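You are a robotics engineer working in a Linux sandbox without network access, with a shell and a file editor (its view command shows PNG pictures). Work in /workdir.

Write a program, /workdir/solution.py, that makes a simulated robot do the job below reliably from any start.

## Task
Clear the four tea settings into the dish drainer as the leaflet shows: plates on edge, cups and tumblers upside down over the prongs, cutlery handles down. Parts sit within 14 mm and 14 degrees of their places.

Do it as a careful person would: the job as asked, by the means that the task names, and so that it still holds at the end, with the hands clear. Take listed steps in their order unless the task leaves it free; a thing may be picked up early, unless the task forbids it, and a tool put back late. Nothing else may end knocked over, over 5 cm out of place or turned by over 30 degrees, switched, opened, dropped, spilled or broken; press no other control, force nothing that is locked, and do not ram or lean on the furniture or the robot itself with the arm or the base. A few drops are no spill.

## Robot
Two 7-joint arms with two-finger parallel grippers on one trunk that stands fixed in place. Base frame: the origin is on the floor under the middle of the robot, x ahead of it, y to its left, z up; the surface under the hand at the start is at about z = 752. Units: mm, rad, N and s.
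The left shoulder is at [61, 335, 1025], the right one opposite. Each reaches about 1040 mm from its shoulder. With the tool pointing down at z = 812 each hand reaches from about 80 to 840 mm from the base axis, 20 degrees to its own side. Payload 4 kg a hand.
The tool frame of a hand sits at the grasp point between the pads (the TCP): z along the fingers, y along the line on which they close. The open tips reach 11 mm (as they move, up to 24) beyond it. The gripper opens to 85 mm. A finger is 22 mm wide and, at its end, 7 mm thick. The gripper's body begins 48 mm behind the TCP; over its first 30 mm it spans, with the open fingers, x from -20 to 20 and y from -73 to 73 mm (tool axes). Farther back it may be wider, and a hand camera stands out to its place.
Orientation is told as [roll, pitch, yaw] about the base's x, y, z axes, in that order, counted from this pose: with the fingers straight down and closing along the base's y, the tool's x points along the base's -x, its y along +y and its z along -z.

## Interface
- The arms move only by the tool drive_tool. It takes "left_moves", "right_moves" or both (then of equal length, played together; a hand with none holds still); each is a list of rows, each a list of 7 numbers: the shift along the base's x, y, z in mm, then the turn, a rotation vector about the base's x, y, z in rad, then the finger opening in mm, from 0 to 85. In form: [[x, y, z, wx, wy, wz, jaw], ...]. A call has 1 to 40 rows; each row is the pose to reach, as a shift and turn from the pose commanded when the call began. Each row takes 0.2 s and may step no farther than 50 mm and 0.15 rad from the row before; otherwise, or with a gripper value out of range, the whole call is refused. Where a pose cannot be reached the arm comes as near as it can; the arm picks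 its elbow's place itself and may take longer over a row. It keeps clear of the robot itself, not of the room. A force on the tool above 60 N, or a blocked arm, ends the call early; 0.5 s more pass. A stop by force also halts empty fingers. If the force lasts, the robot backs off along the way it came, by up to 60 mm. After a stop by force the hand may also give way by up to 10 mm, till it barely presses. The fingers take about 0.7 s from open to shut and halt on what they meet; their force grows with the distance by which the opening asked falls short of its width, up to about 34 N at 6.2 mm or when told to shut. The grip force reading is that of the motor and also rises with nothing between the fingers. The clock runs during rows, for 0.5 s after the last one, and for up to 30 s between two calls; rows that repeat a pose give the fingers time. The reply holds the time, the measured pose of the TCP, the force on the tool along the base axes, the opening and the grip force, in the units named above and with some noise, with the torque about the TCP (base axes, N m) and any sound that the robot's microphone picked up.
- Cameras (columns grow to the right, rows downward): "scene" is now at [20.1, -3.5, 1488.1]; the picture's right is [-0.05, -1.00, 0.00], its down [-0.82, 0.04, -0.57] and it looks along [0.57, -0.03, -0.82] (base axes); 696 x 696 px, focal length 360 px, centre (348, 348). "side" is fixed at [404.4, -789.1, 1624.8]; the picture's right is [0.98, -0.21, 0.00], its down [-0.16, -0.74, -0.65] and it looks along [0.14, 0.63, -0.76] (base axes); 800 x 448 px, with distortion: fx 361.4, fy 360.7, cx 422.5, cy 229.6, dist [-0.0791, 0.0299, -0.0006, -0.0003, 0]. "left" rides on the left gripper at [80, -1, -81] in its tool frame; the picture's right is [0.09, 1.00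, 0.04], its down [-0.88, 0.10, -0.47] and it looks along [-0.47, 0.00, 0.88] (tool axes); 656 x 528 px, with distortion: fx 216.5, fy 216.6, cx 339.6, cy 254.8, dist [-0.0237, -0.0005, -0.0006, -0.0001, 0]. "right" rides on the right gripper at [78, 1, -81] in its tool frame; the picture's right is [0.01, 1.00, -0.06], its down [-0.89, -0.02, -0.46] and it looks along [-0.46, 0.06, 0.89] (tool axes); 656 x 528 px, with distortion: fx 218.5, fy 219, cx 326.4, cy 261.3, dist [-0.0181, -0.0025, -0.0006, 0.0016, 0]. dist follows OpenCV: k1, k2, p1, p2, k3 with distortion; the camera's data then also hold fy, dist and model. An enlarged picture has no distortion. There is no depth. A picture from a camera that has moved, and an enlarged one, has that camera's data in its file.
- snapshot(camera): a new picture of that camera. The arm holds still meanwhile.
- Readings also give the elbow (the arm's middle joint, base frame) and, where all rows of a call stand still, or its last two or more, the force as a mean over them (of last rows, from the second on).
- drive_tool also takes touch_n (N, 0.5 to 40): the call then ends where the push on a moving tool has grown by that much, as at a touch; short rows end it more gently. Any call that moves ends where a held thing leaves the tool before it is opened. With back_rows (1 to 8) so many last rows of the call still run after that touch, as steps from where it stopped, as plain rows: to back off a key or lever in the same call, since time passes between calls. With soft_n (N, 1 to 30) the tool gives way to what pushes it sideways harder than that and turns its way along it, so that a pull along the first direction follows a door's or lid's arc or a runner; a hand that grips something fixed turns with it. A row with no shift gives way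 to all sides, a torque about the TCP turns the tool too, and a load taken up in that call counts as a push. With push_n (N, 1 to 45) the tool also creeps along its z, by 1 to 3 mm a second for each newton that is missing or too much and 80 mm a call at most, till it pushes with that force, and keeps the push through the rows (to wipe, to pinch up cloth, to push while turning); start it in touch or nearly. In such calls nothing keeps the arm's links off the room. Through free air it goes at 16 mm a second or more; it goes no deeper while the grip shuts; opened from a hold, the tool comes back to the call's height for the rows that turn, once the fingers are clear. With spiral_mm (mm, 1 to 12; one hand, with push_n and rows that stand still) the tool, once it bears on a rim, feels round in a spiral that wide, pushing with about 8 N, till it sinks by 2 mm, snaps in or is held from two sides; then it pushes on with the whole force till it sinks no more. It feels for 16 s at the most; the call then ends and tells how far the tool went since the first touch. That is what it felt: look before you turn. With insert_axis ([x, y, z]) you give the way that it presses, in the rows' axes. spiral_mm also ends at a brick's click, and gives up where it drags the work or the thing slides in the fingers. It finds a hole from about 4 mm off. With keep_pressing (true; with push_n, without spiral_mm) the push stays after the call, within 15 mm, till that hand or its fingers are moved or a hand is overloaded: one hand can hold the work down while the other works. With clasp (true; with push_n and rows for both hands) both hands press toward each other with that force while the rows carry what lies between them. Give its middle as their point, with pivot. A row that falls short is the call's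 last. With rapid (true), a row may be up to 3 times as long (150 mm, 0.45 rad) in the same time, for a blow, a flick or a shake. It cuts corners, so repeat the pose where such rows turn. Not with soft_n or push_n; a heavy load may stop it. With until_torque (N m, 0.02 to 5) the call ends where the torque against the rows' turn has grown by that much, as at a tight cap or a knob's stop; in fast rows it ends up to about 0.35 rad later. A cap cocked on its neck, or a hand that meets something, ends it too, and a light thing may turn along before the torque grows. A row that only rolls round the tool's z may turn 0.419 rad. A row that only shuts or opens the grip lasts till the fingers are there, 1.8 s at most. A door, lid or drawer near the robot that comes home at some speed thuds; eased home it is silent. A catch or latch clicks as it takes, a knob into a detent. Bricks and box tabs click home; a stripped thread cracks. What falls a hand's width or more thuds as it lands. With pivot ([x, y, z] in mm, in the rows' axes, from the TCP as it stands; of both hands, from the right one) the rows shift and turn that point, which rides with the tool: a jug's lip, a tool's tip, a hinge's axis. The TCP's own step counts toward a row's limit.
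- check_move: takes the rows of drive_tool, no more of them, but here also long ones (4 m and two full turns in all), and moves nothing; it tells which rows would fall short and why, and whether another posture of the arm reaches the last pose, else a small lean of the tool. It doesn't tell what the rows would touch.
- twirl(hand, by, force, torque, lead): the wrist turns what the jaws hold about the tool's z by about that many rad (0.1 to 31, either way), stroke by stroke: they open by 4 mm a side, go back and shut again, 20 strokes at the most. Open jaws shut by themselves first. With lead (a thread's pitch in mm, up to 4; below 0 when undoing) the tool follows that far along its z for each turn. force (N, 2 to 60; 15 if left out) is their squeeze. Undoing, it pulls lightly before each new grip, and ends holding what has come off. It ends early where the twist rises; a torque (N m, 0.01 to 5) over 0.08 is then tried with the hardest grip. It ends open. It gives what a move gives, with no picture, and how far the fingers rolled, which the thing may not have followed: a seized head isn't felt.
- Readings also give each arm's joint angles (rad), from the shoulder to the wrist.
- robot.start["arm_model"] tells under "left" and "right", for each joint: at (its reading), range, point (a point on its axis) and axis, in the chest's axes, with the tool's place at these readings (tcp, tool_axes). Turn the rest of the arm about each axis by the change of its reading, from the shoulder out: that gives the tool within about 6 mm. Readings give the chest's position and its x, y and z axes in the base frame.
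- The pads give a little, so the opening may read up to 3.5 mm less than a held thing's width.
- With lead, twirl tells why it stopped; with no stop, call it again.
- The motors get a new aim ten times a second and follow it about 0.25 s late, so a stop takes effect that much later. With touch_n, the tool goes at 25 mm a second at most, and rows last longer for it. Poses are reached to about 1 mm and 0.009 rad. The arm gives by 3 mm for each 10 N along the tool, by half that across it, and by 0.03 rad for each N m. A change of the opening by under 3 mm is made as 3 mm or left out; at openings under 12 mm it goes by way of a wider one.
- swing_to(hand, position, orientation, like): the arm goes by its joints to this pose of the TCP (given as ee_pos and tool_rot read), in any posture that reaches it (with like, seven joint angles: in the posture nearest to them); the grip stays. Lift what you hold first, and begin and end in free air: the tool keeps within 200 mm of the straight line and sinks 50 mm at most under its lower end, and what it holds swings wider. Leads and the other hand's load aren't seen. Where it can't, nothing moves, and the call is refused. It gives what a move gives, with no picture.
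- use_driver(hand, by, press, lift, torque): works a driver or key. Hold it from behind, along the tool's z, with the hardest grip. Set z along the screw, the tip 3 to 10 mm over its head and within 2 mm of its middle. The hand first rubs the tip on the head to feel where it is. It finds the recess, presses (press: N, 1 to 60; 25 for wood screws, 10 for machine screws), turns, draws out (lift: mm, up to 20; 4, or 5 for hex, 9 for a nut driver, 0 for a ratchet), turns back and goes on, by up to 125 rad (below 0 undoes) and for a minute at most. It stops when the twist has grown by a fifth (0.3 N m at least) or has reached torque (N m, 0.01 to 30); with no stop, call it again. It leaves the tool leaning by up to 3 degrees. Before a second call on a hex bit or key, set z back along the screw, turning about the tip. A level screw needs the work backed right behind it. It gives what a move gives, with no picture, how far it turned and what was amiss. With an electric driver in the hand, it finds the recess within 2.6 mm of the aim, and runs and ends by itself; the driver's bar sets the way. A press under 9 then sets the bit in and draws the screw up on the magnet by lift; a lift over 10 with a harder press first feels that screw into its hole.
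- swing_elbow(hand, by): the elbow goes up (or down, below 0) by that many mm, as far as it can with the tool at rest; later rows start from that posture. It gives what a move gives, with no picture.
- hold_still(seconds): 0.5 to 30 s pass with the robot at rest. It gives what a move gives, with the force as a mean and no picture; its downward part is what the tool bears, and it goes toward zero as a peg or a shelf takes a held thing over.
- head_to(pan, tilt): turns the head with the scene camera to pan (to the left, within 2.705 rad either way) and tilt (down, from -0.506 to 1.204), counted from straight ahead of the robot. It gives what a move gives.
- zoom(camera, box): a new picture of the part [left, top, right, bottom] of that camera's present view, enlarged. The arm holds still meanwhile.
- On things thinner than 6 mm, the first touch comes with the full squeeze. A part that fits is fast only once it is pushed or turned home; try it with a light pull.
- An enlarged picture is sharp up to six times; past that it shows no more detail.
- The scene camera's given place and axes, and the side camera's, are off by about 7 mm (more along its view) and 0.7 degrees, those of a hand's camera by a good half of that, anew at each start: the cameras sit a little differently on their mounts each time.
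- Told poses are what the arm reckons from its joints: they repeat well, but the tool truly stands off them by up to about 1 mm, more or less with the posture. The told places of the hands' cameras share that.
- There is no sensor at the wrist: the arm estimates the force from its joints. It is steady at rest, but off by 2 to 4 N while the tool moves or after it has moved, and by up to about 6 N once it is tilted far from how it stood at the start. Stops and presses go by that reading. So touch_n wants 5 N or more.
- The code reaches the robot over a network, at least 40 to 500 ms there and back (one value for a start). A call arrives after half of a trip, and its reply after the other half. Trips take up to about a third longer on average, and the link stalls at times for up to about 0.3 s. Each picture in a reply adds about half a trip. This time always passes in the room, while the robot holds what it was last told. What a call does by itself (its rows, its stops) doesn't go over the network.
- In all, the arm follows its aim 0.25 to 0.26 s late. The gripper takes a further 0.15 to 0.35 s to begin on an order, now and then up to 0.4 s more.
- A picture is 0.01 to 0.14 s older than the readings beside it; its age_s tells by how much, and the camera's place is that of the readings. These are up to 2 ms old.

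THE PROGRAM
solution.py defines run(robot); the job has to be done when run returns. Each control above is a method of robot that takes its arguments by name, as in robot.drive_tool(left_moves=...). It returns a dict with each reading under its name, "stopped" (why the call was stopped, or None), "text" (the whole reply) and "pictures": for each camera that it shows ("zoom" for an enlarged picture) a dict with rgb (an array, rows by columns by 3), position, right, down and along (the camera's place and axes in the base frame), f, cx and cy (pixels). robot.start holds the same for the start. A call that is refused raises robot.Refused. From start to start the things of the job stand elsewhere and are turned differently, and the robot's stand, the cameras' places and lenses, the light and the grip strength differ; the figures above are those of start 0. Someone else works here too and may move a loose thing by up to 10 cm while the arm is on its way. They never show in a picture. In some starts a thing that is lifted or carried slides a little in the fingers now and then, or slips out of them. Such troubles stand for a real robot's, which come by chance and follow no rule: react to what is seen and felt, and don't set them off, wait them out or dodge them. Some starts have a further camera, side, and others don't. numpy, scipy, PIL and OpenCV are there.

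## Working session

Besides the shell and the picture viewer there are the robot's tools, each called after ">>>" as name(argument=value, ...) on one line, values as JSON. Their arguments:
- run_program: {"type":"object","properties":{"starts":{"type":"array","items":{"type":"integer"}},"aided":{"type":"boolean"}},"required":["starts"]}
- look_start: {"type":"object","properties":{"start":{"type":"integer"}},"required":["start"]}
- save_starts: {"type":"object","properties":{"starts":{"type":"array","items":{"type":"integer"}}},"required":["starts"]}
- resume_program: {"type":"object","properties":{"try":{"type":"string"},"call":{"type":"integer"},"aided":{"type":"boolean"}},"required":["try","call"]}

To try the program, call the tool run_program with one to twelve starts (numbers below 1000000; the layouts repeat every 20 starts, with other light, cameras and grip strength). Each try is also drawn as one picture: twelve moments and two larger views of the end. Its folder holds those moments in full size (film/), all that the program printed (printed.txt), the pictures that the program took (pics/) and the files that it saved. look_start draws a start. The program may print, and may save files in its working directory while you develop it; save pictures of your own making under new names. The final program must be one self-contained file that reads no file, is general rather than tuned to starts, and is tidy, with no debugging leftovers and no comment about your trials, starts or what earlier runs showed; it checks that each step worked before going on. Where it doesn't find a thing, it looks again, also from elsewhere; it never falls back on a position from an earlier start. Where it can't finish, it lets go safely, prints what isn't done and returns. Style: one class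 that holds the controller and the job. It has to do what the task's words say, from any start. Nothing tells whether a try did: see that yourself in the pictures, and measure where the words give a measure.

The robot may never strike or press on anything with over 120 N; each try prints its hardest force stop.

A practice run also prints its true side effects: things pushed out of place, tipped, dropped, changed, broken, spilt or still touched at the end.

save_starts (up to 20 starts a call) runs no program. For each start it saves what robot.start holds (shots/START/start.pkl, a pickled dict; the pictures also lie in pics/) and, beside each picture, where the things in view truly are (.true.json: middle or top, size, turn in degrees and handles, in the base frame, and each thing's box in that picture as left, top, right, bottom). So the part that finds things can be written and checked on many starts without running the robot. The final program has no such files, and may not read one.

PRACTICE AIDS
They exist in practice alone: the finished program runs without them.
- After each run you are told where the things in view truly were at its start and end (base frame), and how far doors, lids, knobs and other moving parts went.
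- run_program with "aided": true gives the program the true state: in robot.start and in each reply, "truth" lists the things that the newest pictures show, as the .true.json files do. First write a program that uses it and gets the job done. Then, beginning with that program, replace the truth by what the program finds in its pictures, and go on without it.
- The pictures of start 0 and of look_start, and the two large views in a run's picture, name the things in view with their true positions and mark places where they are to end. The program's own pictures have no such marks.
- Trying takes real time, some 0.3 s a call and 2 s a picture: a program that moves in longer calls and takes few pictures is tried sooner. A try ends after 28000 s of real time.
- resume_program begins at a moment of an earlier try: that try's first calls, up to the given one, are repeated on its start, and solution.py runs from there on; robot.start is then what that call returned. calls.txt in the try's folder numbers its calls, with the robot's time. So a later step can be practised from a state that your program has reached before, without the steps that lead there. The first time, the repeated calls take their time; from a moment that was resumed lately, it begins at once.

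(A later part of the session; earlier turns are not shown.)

```bash
cd /workdir && cat src/e_find.py src/f_handle.py
```

```text
    # ------------------------------------------------------------ finding the things

    @staticmethod
    def freedom(frame, shifts, turns):
        """Rows of the shifts and turns allowed along and about the axes of a frame."""
        rows = np.kron(np.eye(2), frame[:3, :3].T) * np.r_[shifts, turns][:, None]
        return rows[rows.any(1)]

    def candidates(self, views, thing, poses, count):
        """The best few of many rough poses, each fitted to the views."""
        self.mask(views, thing)
        kind, poses = thing.kind, poses.reshape(-1, 4, 4)
        blur = 2.0 if kind in CUTLERY else 3.0
        scores = np.concatenate([self.match(views, kind, part, blur).score
                                 for part in np.array_split(poses, len(poses) // 1500 + 1)])
        marks = carry(poses, [(-20, 0, 0), (20, 0, 0)] if kind in CUTLERY else [(0, 0, 0), (0, 0, 40)])
        found = []
        while len(found) < count and scores.max() > 0.15:
            best = np.argmax(scores)
            found.append(self.fit(views, kind, poses[best], self.freedom(np.eye(4), (4, 4, 0), (0, 0, 0.07)), 2.0)[0])
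            scores[length(marks - marks[best], axis=2).max(1) < (7 if kind in CUTLERY else 14)] = 0
        return found

    def assign(self, views, things, found):
        """Gives the things the candidate poses that match best, each hiding what it covers from the next."""
        while True:
            offers = []
            for thing in {thing.kind: thing for thing in things if thing.pose is None and found[thing.kind]}.values():
                self.mask(views, thing)
                scores = self.match(views, thing.kind, np.array(found[thing.kind]), 1.2).score
                offers.append((scores.max(), thing, found[thing.kind][np.argmax(scores)]))
            score, thing, place = max(offers, key=lambda offer: offer[0], default=(0, None, None))
            if score < FOUND:
                return
            thing.pose, thing.votes = place, 0.0
            if thing.kind == "cup":
                self.mask(views, thing)
                self.spot_handle(views, thing)
            self.report("found", thing, score)  # DEBUG

    def forget(self, thing):
        thing.last, thing.pose, thing.place = self.middle(thing), None, None

    def missing(self, kinds):
        return [thing for thing in self.things if thing.kind in kinds and thing.pose is None]

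    def look_from_above(self, hand, target, distance, margin):
        """A view of a target from a hand that has gone over it."""
        hinge = np.cross(target - self.arm[hand].points[0], EZ)
        options = list(product((0, 15, 30), (0, 70), range(0, 360, 20)))
        ways = np.array([self.viewpoint(hand, target, distance + more, turn(hinge, lean * DEG) @ turn(EZ, spin * DEG) @ DOWN)
                         for lean, more, spin in options])
        costs = np.array(options) @ [0.06, 0.03, 0]
        plan = self.choose(hand, ways[:, None], np.where(self.hand_gap(hand, ways, 85, self.solids()) < 35, np.inf, costs))
        if not plan:
            raise RuntimeError(f"the {hand} hand can't get over the place to be looked at")
        self.jaw[hand] = 85.0
        self.travel(plan)
        self.drive(hand, self.aim[hand], rest=3)
        return self.look(hand, target, margin)

    def nearer_hand(self, point):
        return "left" if point[1] > 0 else "right"

    def refit(self, views, thing):
        """Corrects the place of a thing on the table; tells whether the views show it there."""
        self.mask(views, thing)
        freedom = self.freedom(np.eye(4), (5, 5, 0), (0, 0, 0.05 * (thing.kind in CUTLERY)))
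        fitted = self.fit(views, thing.kind, thing.pose, freedom)
        score = self.match(views, thing.kind, fitted).score[0]
        if score > FOUND:
            thing.pose = fitted[0]
            if thing.kind == "cup":
                self.spot_handle(views, thing)
        self.report("refit", thing, score)  # DEBUG
        return score > FOUND

    def review(self, view, target):
        """Corrects the places of the target and of the crockery near it, and forgets those that aren't there."""
        near = [thing for thing in self.things if thing.kind in ROUND and thing.pose is not None and thing.place is None
                and thing is not target and length(self.middle(thing) - view.pose[:3, 3]) < 380]
        for thing in near + [target]:
            self.mask([view], thing)
            if thing is target or self.match([view], thing.kind, thing.pose[None]).shown[0] > 0.7:
                if not self.refit([view], thing):
                    self.forget(thing)

    def find_crockery(self):
        """Looks from the head for the plates, cups and tumblers whose places are unknown."""
        for hand in HANDS:
            self.park(hand, (370, 480))
        views, found = [], {kind: [] for kind in ROUND}
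        for side in (-1, 1):
            places = self.grid(self.rack @ pose((side * 440, 0, 0)), 230, 310, 5)
            views.append(self.look("scene", places[::10, ::10], 50))
            for thing in {thing.kind: thing for thing in self.missing(ROUND)}.values():
                found[thing.kind] += self.candidates(views[-1:], thing, pose(places), 7)
            self.assign(views[-1:], self.missing(ROUND), found)

    def find_cutlery(self, plate):
        """Looks closely at a plate for the pieces of cutlery whose places are unknown."""
        centre = self.middle(plate)
        hand = self.nearer_hand(centre)
        view = self.look_from_above(hand, centre, 210, 85)
        self.review(self.look(hand, centre + SIDE[hand] * 80 * EY, 190), plate)
        if plate.pose is None:
            return
        spins = plate.pose @ pose(rotation=turn(EZ, np.arange(0, 360, 3) * DEG))[:, None]
        offsets = np.array(list(product(np.arange(-12, 13, 4), np.arange(-40, 41, 2.5), [0])))
        pieces = list({thing.kind: thing for thing in self.missing(CUTLERY)}.values())
        found = {piece.kind: self.candidates([view], piece, spins @ pose(
            offsets + self.scale * HEIGHT_ON_PLATE[piece.kind] * EZ, turn(EY, 2 * DEG)), 4) for piece in pieces}
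        self.assign([view], pieces, found)

    def survey(self):
        if self.missing(ROUND):
            self.find_crockery()
        for plate in [thing for thing in self.things if thing.kind == "plate"]:
            if self.missing(CUTLERY) and plate.pose is not None and plate.place is None:
                self.find_cutlery(plate)

    # ------------------------------------------------------------- grips and places

    def grips(self, kind):
        """The ways to hold a thing: the tool's pose in the thing's frame, the width, the opening and a cost."""
        s, grips = self.scale, []

        def add(style, tips, z, y, width, jaw, cost, **more):
            for flip in (1, -1):
                tool = pose(np.array(tips) - self.tip(width) * z, axes(z, flip * np.cross(y, z)))
                grips.append(Record(style=style, tool=tool, width=width, jaw=jaw, cost=cost, **more))

        if kind in CUTLERY:
            end, width, _ = s * CUTLERY[kind].max(0)
            for face, tilt, at, depth, jaw in product((1, -1), (0, -12, 12, -24, 24), (-12, -3, -21), (10, 7.5, 5), (19, 14)):
                z = turn(EY, tilt * DEG) @ (-face * EZ)
                add("handle", (at, 0, -1) + depth * z, z, EY, 6, jaw,
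                    abs(tilt) / 15 + abs(at + 12) / 15 + (10 - depth) / 3 + (19 - jaw) / 8)
            for tilt in (0, -15, 15, -30, 30):
                z = turn(EY, tilt * DEG) @ -EX
                add("head", (end - 21, 0, -2 if kind == "fork" else 1.5) + 9 * z, z, EY, 2 * width, 44, abs(tilt) / 15)
        elif kind in VESSELS:
            (mouth, height), foot = s * np.array(ROUND[kind].mouth), s * ROUND[kind].foot[0]
            ends = (("mouth", height - 13, mouth - 0.7, 0), ("foot", 15, foot + 0.5, 180))
            for (style, level, radius, flip), spin, tilt in product(ends, range(0, 180, 15), range(-45, 46, 15)):
                y = heading(spin * DEG)
                z = turn(y, (flip + tilt) * DEG) @ -EZ
                if kind == "tumbler" or 45 <= spin <= 135:
                    for play in (20, 12):
                        add(style, level * EZ + 10 * z, z, y, 2 * radius, 2 * radius + play,
                            (tilt / 25) ** 2 + (20 - play) / 8)
        else:
            for spin, tilt in product(range(0, 360, 10), np.array([45, 60, 72, 84]) * DEG):
                out, jaw = heading(spin * DEG), 22 if tilt < 70 * DEG else 34
                z, y = -np.cos(tilt) * out - np.sin(tilt) * EZ, np.sin(tilt) * out - np.cos(tilt) * EZ
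                depth = (15.5 - 10 * np.cos(tilt)) / np.sin(tilt)
                tips = s * (74.7 * out + 17 * EZ) - (jaw / 2 - 2) * y + (depth + self.tip(4) - self.tip(jaw)) * z
                add("rim", tips, z, y, 4, jaw, (tilt / DEG - 52) ** 2 / 500, out=out, tilt=tilt)
        return grips

    def places(self, kind, spins=(0,)):
        """The poses in which a thing is to end, for each of its four places and each turn about its axis."""
        s = self.scale
        if kind in CUTLERY:
            spots = [(u, HOLE_V[kind], HOLE_FLOOR + CUTLERY[kind][-1, 0]) for u in HOLE_U]
            rotation = axes(-EX, EZ)
        elif kind == "plate":
            spots, rotation = [(u - 9.3, SLOT_V, SLOT_Z) for u in SLOT_U], axes(EX, EZ)
        else:
            spots, rotation = [(PRONG_U[kind], v, RACK_FLOOR + ROUND[kind].mouth[1]) for v in PRONG_V], axes(-EZ, EX)
        return self.rack @ pose(s * np.array(spots)[:, None], rotation @ turn(EZ, spins))

    def free_place(self, hand, kind):
        """The place that this hand fills next: slots from the left, else the farthest that it reaches well."""
        taken = [thing.place for thing in self.things if thing.kind == kind]
        free = [place for place in range(4) if place not in taken]
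        first = kind == "plate" or (hand == "left") == (kind in CUTLERY)
        return free[0] if first else free[-1]

    def placing_ways(self, hand, thing, grip, width):
        """The ways down to the next free place for a thing held like this, and their costs."""
        kind = thing.kind
        spins = np.arange(0, 360, 10) * DEG if kind in ("plate", "tumbler") else np.zeros(1)
        tools = self.places(kind, spins)[self.free_place(hand, kind)] @ inverse(grip)
        depth = self.scale * (HOLE_TOP - HOLE_FLOOR if kind in CUTLERY else 78 if kind == "plate"
                              else PRONG_TOP[kind] - RACK_FLOOR)
        ways = np.stack([moved(tools, height * EZ) for height in (depth + (85 if kind not in VESSELS else 60), depth + 12, 0)], 1)
        gaps = self.hand_gap(hand, tools, width + 9, self.solids(thing))
        lean = np.arccos(np.clip(-tools[:, 2, 2], -1, 1))
        costs = np.maximum(0, 10 - gaps) / 3 + 2 * lean ** 2
        return ways, np.where((gaps > 1.5) & (lean < 55 * DEG), costs, np.inf)

    # ------------------------------------------------------------------ picking up

    def plan_pick(self, hand, thing):
        grips = self.grips(thing.kind)
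        grips = [grip for grip in grips if (thing.pose @ grip.tool)[2, 2] < -0.6]
        tools = thing.pose @ np.array([grip.tool for grip in grips]).reshape(-1, 4, 4)
        near = tools @ pose((0, 0, -42 if thing.kind in VESSELS else -26))
        costs, jaws, solids = np.array([grip.cost for grip in grips]), np.array([grip.jaw for grip in grips]), self.solids(thing)
        support = [solid for solid in solids if self.gap(thing.pose[None, :3, 3], 0, [solid]) < 1]
        others = [solid for solid in solids if not any(solid is part for part in support)]
        for jaw in set(jaws):
            same = jaws == jaw
            gaps = np.minimum(*(self.hand_gap(hand, poses[same], jaw, others) for poses in (tools, near)))
            touching = (gaps < 1) | (self.hand_gap(hand, tools[same], jaw, support) < 0)
            wanted = 1 if thing.kind in CUTLERY else 14
            costs[same] += np.where(touching, np.inf, np.maximum(0, wanted - gaps) / 3)
        plan = self.choose(hand, np.stack([moved(near, 55 * EZ), near, tools], 1), costs)
        if plan:
            plan.grip = grips[plan.index]
        return plan

    def pick(self, thing):
        """Picks a thing up and returns the hand that holds it."""
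        hand = self.nearer_hand(self.middle(thing))
        for again in (False, True):
            plan = self.plan_pick(hand, thing)
            if not plan:
                raise RuntimeError(f"no hand gets at a {thing.kind}")
            change = difference(self.aim[hand], plan.way[0])
            if not again or length(change[:3]) > 25 or length(change[3:]) > 0.3:
                self.jaw[hand] = 85.0
                self.travel(plan)
                self.drive(hand, self.aim[hand])
                self.check_place(hand, thing)
        grip = plan.grip
        self.log("pick", hand, grip.style, "cost %.1f" % plan.cost, "z", plan.way[2][:3, 2], "jaw %.0f" % grip.jaw, plan.q)  # DEBUG
        self.grip(hand, grip.jaw, rest=0)
        self.drive(hand, thing.pose @ grip.tool @ inverse(plan.way[2]) @ plan.way[1], stride=25, rest=1)
        self.check_place(hand, thing)
        target = thing.pose @ grip.tool
        if length(target[:3, 3] - plan.way[2][:3, 3]) > 12 or not self.descend(hand, target, 2.5):
            self.drive(hand, *plan.way[1::-1])
            raise RuntimeError(f"the fingers did not get round a {thing.kind}")
        width = self.grip(hand, 0)
        self.log("gripped %.1f" % width, "want %.1f" % grip.width, self.state[hand + "_force"])  # DEBUG
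        if width < grip.width - 4 or width < 2 or (grip.style != "rim" and width > grip.width + 4):
            self.grip(hand, grip.jaw)
            self.drive(hand, *plan.way[1::-1])
            raise RuntimeError(f"the grip missed a {thing.kind}")
        tool = self.aim[hand]
        thing.grip, thing.width, thing.place, self.held[hand] = inverse(tool) @ thing.pose, grip.width, None, thing
        if grip.style == "rim":
            self.raise_plate(hand, thing, grip)
        self.drive(hand, moved(self.aim[hand], 15 * EZ), moved(self.aim[hand], 95 * EZ), stride=30)
        return hand

    def check_place(self, hand, thing):
        """Looks at a thing that the hand is about to take, and at its neighbours."""
        unknown = len(self.missing(LEAFLET_ORDER))
        self.review(self.look(hand, self.middle(thing), 130 if thing.kind == "plate" else 90), thing)
        if len(self.missing(LEAFLET_ORDER)) > unknown:
            raise RuntimeError("something is no longer where it was")

    def descend(self, hand, target, slack):
        """Goes gently to a pose; tells whether the tool got within the slack of it before it touched anything."""
        self.drive(hand, target, stride=5, touch_n=8)
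        return length(self.tool(hand)[:3, 3] - target[:3, 3]) < slack

    def raise_plate(self, hand, plate, grip):
        """Lifts the pinched rim on an arc about the far side of the foot, till the plate lies between the pads."""
        tool = self.aim[hand]
        self.drive(hand, *(moved(tool, 125 * (np.sin(a) * EZ + (np.cos(a) - 1) * plate.pose[:3, :3] @ grip.out))
                           for a in np.linspace(0, grip.tilt - 20 * DEG, 5)[1:]), stride=12)
        under = EY * np.sign(grip.tool[:3, 1] @ grip.out)
        normal = -np.cos(16.5 * DEG) * under - np.sin(16.5 * DEG) * EZ
        middle = -13.1 * under + (self.scale * 74.7 + (12.5 if grip.tilt < 80 * DEG else 2.5)) * EZ
        plate.grip = pose(middle - 9.3 * normal, axes(normal, -EZ))

    def check_grip(self, hand, *cameras):
        """Looks at a held thing and corrects how it sits in the fingers."""
        thing = self.held[hand]
        self.drive(hand, self.aim[hand])
        views = [self.look(camera, self.middle(thing), 70 if thing.kind in VESSELS else 95) for camera in cameras]
        self.mask(views, thing)
        tool = self.tool(hand)
        before = self.match(views, thing.kind, thing.pose[None]).score[0]  # DEBUG
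        old = thing.pose  # DEBUG
        self.report("held", thing, before)  # DEBUG
        fitted = self.fit(views, thing.kind, [thing.pose] * 3, self.freedom(tool, (4, 1, 4), (0.03, 0.1, 0.03)))
        score = self.match(views, thing.kind, fitted).score[0]
        if score > FOUND:
            thing.pose = fitted[0]
            if thing.kind == "cup":
                self.spot_handle(views, thing)
            thing.grip = inverse(tool) @ thing.pose
        self.report("  in hand " + "+".join(cameras), thing, score, difference(inverse(tool) @ old, thing.grip) / [1, 1, 1, DEG, DEG, DEG], [self.match([v], thing.kind, fitted).score.round(2)[0] for v in views])  # DEBUG

    # ---------------------------------------------------------------- handing over

    def receiving_grips(self, giver):
        """The other hand's grips that keep clear of the giver and suit the place, each with a cost."""
        thing, taker = self.held[giver], OTHER[giver]
        balls = self.hand_balls(giver, thing.width + 14)
        giving = carry(inverse(thing.grip), balls[:, :3])
        offers = []
        for grip in self.grips(thing.kind):
            if grip.style in ("head", "foot") and grip.jaw > grip.width + 15:
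                own = self.hand_balls(taker, grip.jaw)
                apart = length(carry(grip.tool, own[:, :3])[:, None] - giving, axis=2) - own[:, 3:] - balls[:, 3]
                ways, costs = self.placing_ways(taker, thing, inverse(grip.tool), grip.width)
                if apart.min() > 3:
                    offers += [(grip, way, cost + grip.cost + max(0, 16 - apart.min()) / 6)
                               for way, cost in zip(ways, costs) if np.isfinite(cost)]
        chosen = []
        while offers and len(chosen) < 3:
            grips, ways, costs = zip(*offers)
            plan = self.choose(taker, ways, costs, effort=0.0)
            if not plan:
                break
            chosen.append((grips[plan.index], plan))
            offers = [offer for offer in offers if offer[0] is not grips[plan.index]]
        return chosen

    def plan_meeting(self, giver):
        """Plans for both arms to meet in the air, and the taker's grip."""
        thing, taker = self.held[giver], OTHER[giver]
        giving, best = inverse(thing.grip), None
        for grip, placing in self.receiving_grips(giver):
            across = SIDE[giver] * (grip.tool[:3, 2] - giving[:3, 2])
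            frame = pose(self.scale * middle_of(thing.kind), axes(across, giving[:3, 1]))
            options = np.array(list(product((0, -25, 25), range(0, 360, 30))))
            rotations = turn(EX, options[:, 0] * DEG) @ turn(EY, options[:, 1] * DEG) @ axes(EY, EX)
            things = pose((self.rack[0, 3] - 60, 0, self.table + 290), rotations) @ inverse(frame)
            ways = {giver: np.stack([things @ giving, things @ giving @ pose((0, 0, -70))], 1),
                    taker: np.stack([things @ grip.tool @ pose((0, 0, -70)), things @ grip.tool], 1)}
            costs, postures = placing.cost + np.abs(options[:, 0]) / 100, {}
            for hand in HANDS:
                postures[hand], more = self.best_postures(hand, ways[hand], 1.0)
                gaps = self.hand_gap(hand, ways[hand], 70, self.solids()).min(1)
                costs = costs + np.where(gaps < 30, np.inf, more)
            costs += 0.6 * np.abs(postures[taker] - placing.q).max(1)
            k = np.argmin(costs)
            if costs[k] < (best.cost if best else np.inf):
                best = Record(cost=costs[k], grip=grip,
                              plans={hand: Record(hand=hand, way=ways[hand][k], q=postures[hand][k]) for hand in HANDS})
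        if not best:
            raise RuntimeError(f"a {thing.kind} can't be passed to the other hand")
        return best

    def hand_over(self, giver):
        """Passes the held thing to the other hand, which takes it by the end that is to be on top."""
        thing, taker = self.held[giver], OTHER[giver]
        meeting = self.plan_meeting(giver)
        grip = meeting.grip
        self.log("meet cost %.1f" % meeting.cost, meeting.plans[giver].q, meeting.plans[taker].q)  # DEBUG
        self.travel(meeting.plans[giver])
        self.jaw[taker] = 85.0
        self.travel(meeting.plans[taker], meeting=True)
        self.drive(taker, self.aim[taker])
        self.check_grip(giver, giver, taker)
        target = self.nearest_twin(thing, meeting.plans[taker].way[1] @ inverse(grip.tool)) @ grip.tool
        self.drive(taker, target @ pose((0, 0, -36)), jaw=grip.jaw, stride=12)
        reached = self.descend(taker, target, 3)
        width = self.grip(taker, 0) if reached else 0
        self.log("taken %.1f" % width, "want %.1f" % grip.width, self.state[taker + "_force"], self.state[giver + "_force"])  # DEBUG
        if abs(width - grip.width) > 4:
            self.grip(taker, grip.jaw)
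            self.drive(taker, meeting.plans[taker].way[0])
            raise RuntimeError(f"the {taker} hand did not get hold of a {thing.kind}")
        self.held[giver], self.held[taker] = None, thing
        self.grip(giver, thing.width + 14)
        thing.grip, thing.width = inverse(self.tool(taker)) @ thing.pose, grip.width
        self.drive(giver, self.aim[giver] @ pose((0, 0, -70)), stride=25)
        return taker

    def nearest_twin(self, thing, planned):
        """A thing's pose; for a tumbler, turned about its axis to be as near to the planned one as can be."""
        if thing.kind != "tumbler":
            return thing.pose
        return pose(thing.pose[:3, 3], axes(thing.pose[:3, 2], planned[:3, 0]))

    # --------------------------------------------------------------------- placing

    def plan_place(self, hand):
        thing = self.held[hand]
        return self.choose(hand, *self.placing_ways(hand, thing, thing.grip, thing.width))

    def place(self, hand, plan):
        """Lowers the held thing into its place and lets go."""
        thing = self.held[hand]
        kind, goal = thing.kind, plan.way[2] @ thing.grip
        self.log("place", hand, self.free_place(hand, kind), "cost %.1f" % plan.cost, "z", plan.way[2][:3, 2], plan.q)  # DEBUG
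        self.travel(plan)
        self.drive(hand, plan.way[1], stride=25)
        self.check_grip(hand, hand, "scene")
        if kind in ("plate", "tumbler"):
            thing.grip = pose(thing.grip[:3, 3], axes(thing.grip[:3, 2], (inverse(plan.way[2]) @ goal)[:3, 0]))
        seat = goal @ inverse(thing.grip)
        entry = moved(seat, plan.way[1][:3, 3] - plan.way[2][:3, 3])
        if kind == "plate":
            self.drive(hand, moved(entry, -3 * self.rack[:3, 0]))
            self.descend(hand, moved(entry, -3 * self.rack[:3, 0] - 24 * EZ), 3)
            self.descend(hand, moved(entry, -32 * EZ), 3)
        else:
            self.drive(hand, entry)
        self.descend(hand, moved(seat, -5 * EZ), 0)
        short = self.tool(hand)[2, 3] - seat[2, 3]
        self.log("seated at %.1f" % short, self.state[hand + "_force"])  # DEBUG
        if short > 8:
            self.drive(hand, entry, stride=25)
            raise RuntimeError(f"a {kind} did not go down into its place")
        self.drive(hand, moved(self.tool(hand), 1.5 * EZ))
        thing.place, self.held[hand] = self.free_place(hand, kind), None
        self.grip(hand, self.opening(hand) + 9)
        self.drive(hand, self.aim[hand] @ pose((0, 0, -35)), moved(self.aim[hand] @ pose((0, 0, -35)), 35 * EZ), stride=18)
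        self.drive(hand, self.aim[hand], jaw=85, rest=3)
        self.check_seat(thing, hand, "scene")

    def check_seat(self, thing, *cameras):
        """Measures how a thing sits in its place."""
        views = [self.look(camera, self.middle(thing), 70 if thing.kind in VESSELS else 95) for camera in cameras]
        self.mask(views, thing)
        fitted = self.fit(views, thing.kind, [thing.pose] * 4, self.freedom(np.eye(4), (4, 4, 2), (0.1, 0.1, 0.1)))
        score = self.match(views, thing.kind, fitted).score[0]
        self.report("SEAT", Record(kind=thing.kind, pose=fitted[0]), score)  # DEBUG
        self.report("GOAL", Record(kind=thing.kind, pose=self.places(thing.kind)[thing.place, 0]), 0)  # DEBUG

    # --------------------------------------------------------------------- the job

    def stow(self, thing):
        hand = next((hand for hand in HANDS if self.held[hand] is thing), None) or self.pick(thing)
        plan = self.plan_place(hand)
        if not plan:
            hand = self.hand_over(hand)
            plan = self.plan_place(hand)
        if not plan:
            raise RuntimeError(f"the place for a {thing.kind} is out of reach")
        self.place(hand, plan)

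    def clear_table(self):
        for hand in HANDS:
            self.park(hand)
        self.calibrate()
        self.log("rack", self.rack[:3, 3], self.scale)  # DEBUG
        self.find_leaflet()
        troubles = 0
        for kind in LEAFLET_ORDER:
            while troubles < 8:
                waiting = [thing for thing in self.things if thing.kind == kind and thing.place is None]
                if not waiting:
                    break
                try:
                    self.survey()
                    waiting = [thing for thing in waiting if thing.pose is not None]
                    if not waiting:
                        break
                    held = [thing for thing in self.held.values() if thing]
                    self.log("=====", kind)  # DEBUG
                    self.stow(held[0] if held else min(waiting, key=lambda t: (t.pose[1, 3] < 0, t.pose[0, 3])))
                except RuntimeError as trouble:
                    troubles += 1
                    self.log("TROUBLE", trouble)  # DEBUG
                    self.trouble(trouble)  # DEBUG
```

```bash
cd /workdir && cat build.sh dev/debug.py dev/off.py dev/sv.py dev/mock.py; ls runs runs/017_start0 runs/017_start0/film; du -sh runs; df -h /workdir | tail -1
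```

```text
cd /workdir; cat src/[a-y]_*.py dev/debug.py > solution.py; python3 -c "import solution"

    def log(self, *words):
        if not hasattr(self, "logfile"):
            self.logfile = open("log.txt", "w"); np.set_printoptions(precision=1, suppress=True, linewidth=200)
        print("%4.0f" % self.state["clock"], *words, file=self.logfile, flush=True)

    def true_pose(self, kind, near):
        best = None
        for t in getattr(self, "seen", []):
            if kind in t["name"]:
                d = length(np.array(t["centre"]) - near)
                if d < 60 and (best is None or d < best[0]): best = (d, t)

    def report(self, what, thing, score, *more):
        c = carry(thing.pose, self.scale * (middle_of(thing.kind) + [10.2 * (thing.kind == "cup"), 0, 1.1 * (thing.kind == "plate")]))
        t = self.true_pose(thing.kind, c)
        tilt = np.arccos(np.clip(thing.pose[2, 2], -1, 1)) / DEG
        yaw = np.arctan2(thing.pose[1, 0], thing.pose[0, 0]) / DEG
        self.log("  v%d" % getattr(self, "nview", 0), what, thing.kind, "%.2f" % score, c.round(), "y%.0f t%.0f" % (yaw, tilt),
                 *(("| err", c - t["centre"], "y%.0f t%s" % (t["yaw"], t.get("tilt", 0)), {k: v for k, v in t.items() if k not in ("name", "centre", "size", "yaw", "tilt", "box", "foot_top_z", "handles")} or "", unit(np.array(t["centre"]) - t["handles"][0]) / DEG - thing.pose[:3, 0] / DEG if thing.kind in CUTLERY and "handles" in t else "") if t else ()), *more)

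    def keep_view(self, camera, picture):
        import pickle
        self.nview = getattr(self, "nview", 0) + 1
        with open("views.pkl", "ab") as f:
            pickle.dump(dict(n=self.nview, camera=camera, picture={k: v for k, v in picture.items() if k != "rgb"}, truth=self.seen,
                             state={k: v for k, v in self.state.items() if k not in ("pictures", "truth", "text", "arm_model")},
                             things=self.things, held=self.held, rack=self.rack, scale=self.scale, table=self.table, grey=self.grey,
                             err=self.camera_error, furniture=self.furniture, mount=self.mount), f)

    def trouble(self, trouble):
        if "slipped" in str(trouble):
            self.state.update(self.robot.hold_still(seconds=2))
            for t in self.robot.snapshot(camera="scene").get("truth", []):
                if str(trouble).split()[1] in t["name"]: self.log("      ", t)


def run(robot):
    import traceback
    d = Dishwasher(robot)
    try:
        d.clear_table()
    except Exception:
        d.log(traceback.format_exc()); print(traceback.format_exc()[-600:])
    print("placed", sum(t.place is not None for t in d.things))
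import pickle,numpy as np,cv2,sys,subprocess,glob,time
src=''.join(open(f).read() for f in sorted(glob.glob('/workdir/src/[a-y]_*.py')))
open('/tmp/all.py','w').write(src+open('/workdir/dev/debug.py').read()); sys.path.insert(0,'/tmp')
from all import *
np.set_printoptions(precision=2,suppress=True,linewidth=170)
def fake(s,D=None):
    st=pickle.load(open(f'/workdir/shots/{s}/start.pkl','rb'))
    d=Dishwasher(Record(start=st))
    if D: d.rack,d.scale,d.table,d.grey,d.camera_error=D['rack'],D['scale'],D['table'],D['grey'],D['err']
    return d
def ortho(d,v,frame,hx,hy,res,tick=10):
    g=d.grid(frame,hx,hy,res); im=np.ascontiguousarray(np.clip(d.sample(v,v.rgb,g)*1.3,0,255).astype(np.uint8)[::-1])
    for x in range(-int(hx/tick)*tick,int(hx)+1,tick):
        for y in range(-int(hy/tick)*tick,int(hy)+1,tick):
            cv2.drawMarker(im,(int((x+hx)/res),int((hy-y)/res)),(0,255,0) if x and y else (255,255,0),cv2.MARKER_CROSS,7,1)
        cv2.putText(im,str(x),(int((x+hx)/res)-10,12),0,.45,(255,255,255),1)
    return im
def save(im,name='/workdir/dev/m.png'): cv2.imwrite(name,np.ascontiguousarray(im[...,::-1]))
def tile(ims,cols,w,h):
    ims=[cv2.resize(np.clip(i,0,255).astype(np.uint8),(w,h),interpolation=cv2.INTER_AREA) for i in ims]
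    while len(ims)%cols: ims.append(ims[0]*0)
    return np.vstack([np.hstack(ims[k:k+cols]) for k in range(0,len(ims),cols)])
def draw(d,v,kind,P,im=None,col=(0,255,0)):
    if im is None: im=np.ascontiguousarray(np.clip(v.rgb*1.2,0,255).astype(np.uint8))
    for l in d.contours(kind,P[None],v.pose[:3,3])[0]:
        cv2.polylines(im,[(d.project(v,carry(P,d.scale*l[0]))*16).astype(np.int32)],False,col,1,cv2.LINE_AA,4)
    return im
def prep(d,v):
    v.rgb=v.rgb.astype(np.float32)
    if not hasattr(v,'arms'): v.arms=[]
    d.prepare(v); return v
KIND=lambda t: next((k for k in ('plate','cup','tumbler','fork','spoon') if k in t['name']),None)
def tpose(d,t):
    k=KIND(t); c=np.array(t['centre']); yaw=t['yaw']*DEG if 'yaw' in t else 0
    if k in CUTLERY: return pose(c,turn(EZ,yaw)@turn(EY,2.2*DEG))
    if k=='cup': c=c-10.2*d.scale*heading(yaw)
    return pose((c[0],c[1],d.table),turn(EZ,yaw))
_C={}
def records(run):
    if run not in _C:
        R=[]
        with open(f'/workdir/runs/{run}/views.pkl','rb') as f:
            while True:
                try: R.append(pickle.load(f))
                except EOFError: break
        _C[run]=(R,sorted(glob.glob(f'/workdir/runs/{run}/pics/*_zoom.png'),key=lambda p:int(p.split('/')[-1].split('_')[0])))
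    return _C[run]
def load(run,n):
    import copy
    R,F=records(run); r=copy.deepcopy(R[n-1]); d=fake(0,r); d.state=r['state']; d.things=r['things']; d.held=r['held']; d.mount=r['mount']; d.furniture=r['furniture']; d.seen=r['truth']
    d.log=lambda *a:print(*a); d.aim={h:d.tool(h) for h in HANDS}
    p=dict(r['picture'],rgb=cv2.imread(F[n-1])[...,::-1]); v=d.view_of(r['camera'],p); d.prepare(v); return d,v
def show(d,v,things=None,mask=True):
    im=np.ascontiguousarray(np.clip(v.rgb*1.25,0,255).astype(np.uint8))
    if mask: im[cv2.morphologyEx(v.clear,cv2.MORPH_GRADIENT,np.ones((2,2)))>0]=(255,0,255)
    for t in (d.things if things is None else things):
        if t.pose is not None and (d.middle(t)-v.pose[:3,3])@v.pose[:3,2]>40:
            draw(d,v,t.kind,t.pose,im)
            if t.kind=='cup': draw(d,v,'handle',t.pose,im,(255,0,0))
    return im
from off import *
ims=[]
for a in sys.argv[2:]:
    if 'start' in a: run=a; continue
    d,v=load(run,int(a.rstrip('r'))); im=show(d,v,[] if a[-1]=='r' else None,a[-1]!='r'); cv2.putText(im,run[-2:]+':'+a,(5,25),0,.9,(255,255,0),2); ims.append(im)
c=int(sys.argv[1]); w=min(656,1800//c); save(tile(ims,c,w,int(w*.85)))
from off import *
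import traceback
class Refused(Exception): pass
class Robot:
    Refused=Refused
    def __init__(s,k): s.start=pickle.load(open(f'/workdir/shots/{k}/start.pkl','rb')); s.st={k:v for k,v in s.start.items() if k!='pictures'}; s.calls=0; s.sw=0; s.mingap=99
    def out(s,h,q,t):
        T=s.d.forward(h,q[None])[2][0]; s.st[h+'_joint angles']=q; s.st[h+'_ee_pos']=T[:3,3]; s.st[h+'_tool_rot']=Rotation.from_matrix(T[:3,:3]@DOWN).as_euler('xyz')
        s.st['clock']+=t+.3; s.st['stopped']=None; s.st['text']=''; s.calls+=1; return dict(s.st)
    def drive_tool(s,left_moves=None,right_moves=None,**o):
        h='left' if left_moves else 'right'; d=s.d; q=d.joints(h); last=np.zeros(6)
        for r in left_moves or right_moves:
            r=np.array(r); assert length(r[:3]-last[:3])<50 and length(r[3:6]-last[3:])<.3 or length(r[3:6])>2; last=r[:6]
            q=d.solve(h,q[None],nudged(d.aim[h],r[:6])[None],4)[0][0]
        s.st[h+'_opening']=max(r[6],d.mock_width(h) if r[6]==0 else 0)
        return s.out(h,q,.5+.2*len(left_moves or right_moves))
    def swing_to(s,hand,position,orientation,like):
        t=.95+2.87*np.abs(np.array(like)-s.d.joints(hand)).max(); s.sw+=t; return s.out(hand,np.array(like),t)
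    def hold_still(s,seconds): s.st['clock']+=seconds; return dict(s.st)
class M(Dishwasher):
    def log(s,*w):
        s.lines.append(' '.join(str(x) for x in ('%.0f'%s.state['clock'],)+w))
    def mock_width(s,h):
        if s.held[h]: return s.held[h].width
        t=min(s.things,key=lambda t:min(length((t.pose@g.tool)[:3,3]-s.aim[h][:3,3]) for g in s.G[t.kind][::2]))
        return min(s.G[t.kind],key=lambda g:length((t.pose@g.tool)[:3,3]-s.aim[h][:3,3])).width
    def calibrate(s): s.G={k:s.grips(k) for k in LEAFLET_ORDER}
    def find_leaflet(s): s.furniture=[s.box(pose(s.rack[:3,3]+(255,-90,0),turn(EY,30*DEG)),(-8,-222,0),(200,222,310))]
    def survey(s,*a): pass
    def check_place(s,*a): pass
    def check_grip(s,*a): pass
    def check_seat(s,*a): return True
    def check_drainer(s,*a): return False
    def inspect(s,*a): return True
    def trouble(s,e): raise Exception(str(e))
def one(n):
    L=pickle.load(open('/workdir/dev/layouts.pkl','rb'))[n%10]; r=Robot((n+n//10)%10); d=M(r); r.d=d; d.lines=[]; rng=np.random.default_rng(n)
    np.set_printoptions(precision=1)
    sh=np.zeros(3) if n<10 else np.r_[rng.uniform(470,665),rng.uniform(-100,100),0]-L['rack'][:3,3]*[1,1,0]
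    d.rack=moved(L['rack'],sh); d.scale=L['scale']; d.table=d.rack[2,3]
    P=[p for k,p in L['things']]
    if n>=10: P[12:]=[p@pose(rotation=turn(EZ,0)) for p in rng.permutation(P[12:])]
    d.things=[t for t,p in zip(d.things,P) if p is not None]
    for t,p in zip(d.things,[p for p in P if p is not None]): t.pose=moved(p,sh)
    for t in d.things:
        while n>=10 and t.kind=='cup':
            t.pose=t.pose@pose(rotation=turn(EZ,rng.uniform(0,7)))
            if d.gap(carry(t.pose,[(40,0,30)]),5,d.solids(t))>4: break
    t0=time.time(); err=''
    try: d.clear_table()
    except Exception: err=traceback.format_exc()[-700:]
    open(f'/tmp/mock{n}.txt','w').write('\n'.join(d.lines))
    return f"{n} {d.rack[:2,3].round()} placed {sum(t.place is not None for t in d.things)}/{len(d.things)} clock {d.state['clock']:.0f} swing {r.sw:.0f} calls {r.calls} cpu {time.time()-t0:.0f} {err if len(sys.argv)>3 else err.strip().split(chr(10))[-1]}"
if __name__=='__main__':
    from multiprocessing import Pool
    for o in Pool(2).imap(one,range(int(sys.argv[1]),int(sys.argv[2]))): print(o,flush=True)
runs:
002_start0
003_start0
004_start0
005_start0
006_start0
007_start0
008_start0
009_start0
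010_start0
011_start0
012_start0
013_start0
014_start0
015_start0
015_start1
015_start2
015_start3
015_start4
015_start5
015_start6
015_start7
015_start8
015_start9
016_start0
017_start0
017_start2
017_start4

runs/017_start0:
calls.txt
film
film.png
log.txt
pics
printed.txt
solution.py
views.pkl

runs/017_start0/film:
00_0s.png
01_21s.png
02_49s.png
03_75s.png
04_98s.png
05_125s.png
06_162s.png
07_202s.png
08_254s.png
09_346s.png
10_433s.png
11_532s.png
723M	runs
/dev/vda        252G  2.2G   79G   3% /
```

View /workdir/start0/pics/000_scene.png

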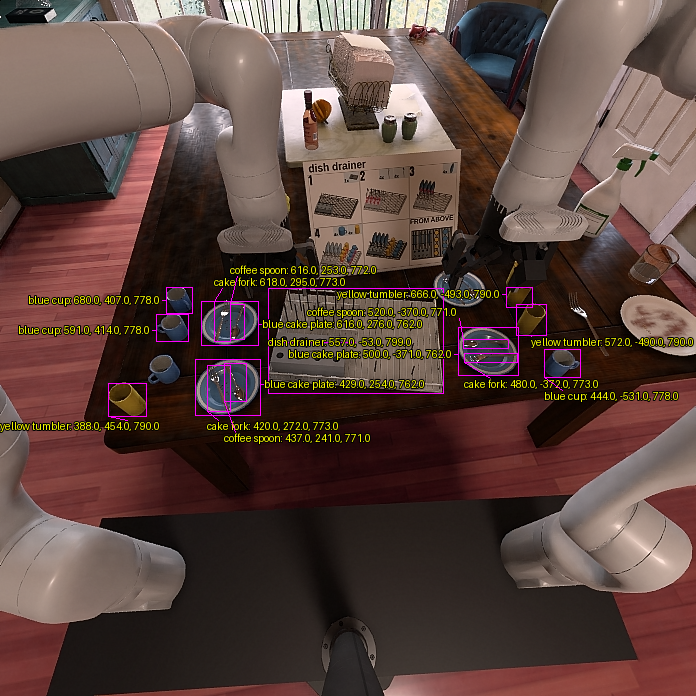

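```bash
cd /workdir && grep -v "refit\|found" runs/017_start2/log.txt | cut -c1-210 | sed -n 1,64p
```

```text
  46 rack [546.6 -58.2 745.9] 1.0183933399646985
  46 leaflet [ 826.6 -206.2  745.9] -9.0
  71 ===== spoon
  75 pick left handle cost 0.1 z [ 0.  0. -1.] jaw 19 [ 0.   0.6 -0.2  1.8  0.2  0.8 -0.7]
  82 gripped 6.5 want 6.0 [-0.5, -0.8, 1.0]
  83 meet cost 2.0 [ 0.1  0.4 -0.2  1.7 -0.8  1.  -1.4] [-0.6  0.5 -1.   1.5 -0.4  1.1 -1.7]
  92   v23 held spoon 0.50 [ 486.    0. 1036.] y-90 t45 | err [-0.6  1.3  0.8] y-91 t45  [ 0.1 -0.1 -0.1]
  92   v23   in hand left+right spoon 0.68 [ 485.   -3. 1034.] y-91 t44 | err [-2.2 -2.  -0.7] y-91 t45  [0.9 0.5 0.5] [-1.3 -1.6  3.4  0.   0.8  0.8] [np.float64(0.79), np.float64(0.42)]
  98 taken 24.7 want 24.6 [3.4, -3.9, 0.8] [-2.1, -1.6, -1.8]
 100 place right 3 cost 0.9 z [-0. -0. -1.] [ 0.6  0.5 -0.2  1.3  0.1  1.4 -2.5]
 107   v25 held spoon 0.48 [444.   4. 887.] y33 t90 | err [ 0.1 -1.7  1.8] y48 t91  [ 3.2 -0.1 -0.1]
 107   v25   in hand right+scene spoon 0.72 [444.   7. 886.] y60 t92 | err [-0.3  0.7  1.2] y48 t91  [ 2.5 -1.5 -0.1] [-2.2  0.7  0.6 -0.5  1.6 -0.8] [np.float64(0.67), np.float64(0.79)]
 112    short: right stopped in row 16 (right hand): the force on the tool changed by as much as was asked; the commanded pose now lies on the row's line, as far along as the tool got [ 0.2 -0.5 -6.5  0.  -0.  
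 112 seated at 1.5 [0.7, -0.8, 3.5]
 117   v27 SEAT spoon 0.44 [446.  11. 818.] y84 t94 | err [0.8 2.  2.2] y78 t94  [-0.4 -0.2  0. ]
 117   v27 GOAL spoon 0.00 [444.   5. 816.] y0 t90 | err [-0.6 -4.4  0.3] y78 t94  [ 0.   3.4 -0.1]
 117 ===== spoon
 123 pick left handle cost 0.1 z [-0.  0. -1.] jaw 19 [ 0.1  0.9 -0.1  1.   0.1  1.2  0. ]
 130 gripped 6.5 want 6.0 [1.6, -0.8, -0.1]
 131 meet cost 2.1 [-0.3  0.9 -1.1  1.3 -0.2  1.2  0.9] [-0.2  0.8 -0.6  1.  -0.5  1.7 -2.1]
 143   v31 held spoon 0.45 [ 487.    0. 1036.] y-63 t52 | err [1.  0.4 1.4] y-63 t53  [0.9 1.3 0.9]
 143   v31   in hand left+right spoon 0.56 [ 487.    3. 1036.] y-65 t49 | err [1.  2.8 1.3] y-63 t53  [1.5 3.8 3.7] [-1.7 -0.1 -1.6 -0.1 -3.8 -0.9] [np.float64(0.63), np.float64(0.28)]
 148 taken 24.7 want 24.6 [1.0, -3.3, -0.2] [2.0, -2.2, -1.7]
 151 place right 2 cost 0.7 z [ 0. -0. -1.] [ 0.7  0.6 -0.2  1.1  0.1  1.4 -2.6]
 159   v33 held spoon 0.27 [452.  48. 887.] y-148 t90 | err [-1.1  3.5 -0.7] y98 t94  [ 0.1  6.8 -0.4]
 159   v33   in hand right+scene spoon 0.66 [452.  45. 889.] y95 t95 | err [-0.9 -0.1  1.5] y98 t94  [ 0.5  1.5 -0.1] [ 3.5 -0.8 -2.2  1.3  5.2  0.2] [np.float64(0.66), np.float64(0.64)]
 164    short: right stopped in row 16 (right hand): the force on the tool changed by as much as was asked; the commanded pose now lies on the row's line, as far along as the tool got [-0.1 -0.2 -6.5  0.   0.  
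 164 seated at 1.4 [-0.8, -0.5, 1.0]
 170   v35 SEAT spoon 0.44 [454.  54. 819.] y80 t95 | err [-0.1  1.4  2.6] y77 t96  [ 2.4  1.4 -0.2]
 170   v35 GOAL spoon 0.00 [451.  49. 816.] y0 t90 | err [-2.5 -4.2  0.3] y77 t96  [ 3.3  6.7 -0.5]
 170 ===== spoon
 176 pick right handle cost 0.2 z [ 0.  0. -1.] jaw 19 [-0.3  0.4 -0.2  2.1  0.1  0.7 -1.8]
 182 gripped 6.5 want 6.0 [0.9, -0.1, 1.3]
 184 meet cost 4.5 [-0.3  0.9 -1.1  1.3 -0.2  1.2  0.9] [-0.3  0.9 -1.   1.  -0.2  1.6  0.9]
 197   v39 held spoon 0.51 [ 486.   -1. 1036.] y63 t52 | err [ 0.5 -0.3  0.5] y62 t53  [ 0.3 -2.6  2.7]
 197   v39   in hand right+left spoon 0.58 [ 488.   -3. 1037.] y65 t50 | err [ 2.4 -1.5  2.4] y62 t53  [ 1.3 -4.6  4.4] [ 1.   0.8 -2.7 -0.6 -2.8 -0. ] [np.float64(0.61), np.float64(0.49)]
 203 taken 24.7 want 24.6 [0.7, -1.8, 0.5] [1.2, -1.1, 1.4]
 206 place left 0 cost 2.0 z [ 0.  0. -1.] [ 0.3  0.4 -0.2  1.5  0.1  1.3 -1.9]
 218   v41 held spoon 0.39 [465. 138. 888.] y-90 t90 | err [-0.   2.7  0.9] y93 t93  [-0.   6.8 -0.4]
 218   v41   in hand left+scene spoon 0.69 [464. 134. 886.] y100 t93 | err [-0.8 -1.3 -1.2] y93 t93  [ 0.5  4.  -0.3] [-4.1 -0.2  2.  -0.9 -2.7 -0.2] [np.float64(0.61), np.float64(0.77)]
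 223 seated at -1.0 [-0.2, 1.0, 7.7]
 228   v43 SEAT spoon 0.43 [468. 143. 817.] y119 t95 | err [0.7 0.6 0.8] y83 t94  [ 6.3 -2.   0.1]
 228   v43 GOAL spoon 0.00 [466. 137. 816.] y0 t90 | err [-1.4 -4.7  0.3] y83 t94  [ 3.4  3.4 -0.2]
 228 ===== spoon
 232 pick right handle cost 0.0 z [ 0.  0. -1.] jaw 19 [-0.4  0.9 -0.6  1.1  0.5  1.2  0.4]
 239 gripped 6.5 want 6.0 [0.7, 0.8, 0.6]
 241 meet cost 3.6 [ 0.1  0.4 -0.2  1.7 -0.8  1.  -1.4] [-0.1  0.3 -0.3  1.5 -0.7  1.3 -1.5]
 254   v47 held spoon 0.54 [ 487.   -1. 1036.] y90 t45
 254   v47   in hand right+left spoon 0.61 [ 487.   -3. 1032.] y89 t45 [ 4.2 -0.2  1.4  0.9  0.4  0.6] [np.float64(0.64), np.float64(0.5)]
 260 taken 24.5 want 24.6 [0.4, -2.1, -0.8] [3.2, -0.9, 1.2]
 263 place left 1 cost 1.6 z [ 0. -0. -1.] [ 0.   0.5 -0.9  1.4  0.4  1.3  0.8]
 275   v49 held spoon 0.56 [458.  93. 887.] y-83 t90
 275   v49   in hand left+scene spoon 0.70 [459.  94. 891.] y54 t92 [-1.3 -0.8 -3.9 -0.8  2.  -1.4] [np.float64(0.67), np.float64(0.73)]
 281    short: left stopped in row 16 (left hand): the force on the tool changed by as much as was asked; the commanded pose now lies on the row's line, as far along as the tool got [-0.3  0.4 -6.1  0.   0.  -0
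 281 seated at 1.1 [-0.3, -1.4, 1.3]
 286   v51 SEAT spoon 0.14 [461. 103. 819.] y-151 t80 | err [ -6.1 -38.6   3.1] y83 t94  [18.  11.6  2.3]
 286   v51 GOAL spoon 0.00 [459.  93. 816.] y0 t90 | err [ 4.6 40.   0.3] y77 t96  [ 3.3  6.7 -0.5]
 286 ===== fork
 290 pick left handle cost 0.0 z [-0. -0. -1.] jaw 19 [-0.4  0.7 -0.8  1.8  0.5  0.9  2.2]
 297 gripped 6.5 want 6.0 [-0.4, -0.3, 0.7]
 298 meet cost 3.2 [-0.4  0.7 -0.7  1.9 -1.1  0.9 -0.9] [ 0.3  0.4 -0.2  1.1 -0.2  1.5 -2. ]
 314   v55 held fork 0.34 [ 486.    0. 1036.] y-91 t70 | err [-0.1  0.5  0.1] y-90 t69  [0.2 4.9 1.5]
 314   v55   in hand left+right fork 0.49 [ 486.   -9. 1033.] y-86 t62 | err [ 0.2 -9.2 -2.8] y-90 t69  [-2.  12.4  4.9] [-0.6  0.3 10.  -0.   8.2 -2.2] [np.float64(0.55), np.float64(0.35)]
 320 taken 0.0 want 17.5 [1.7, -0.7, 0.2] [4.0, -3.0, -1.2]
```

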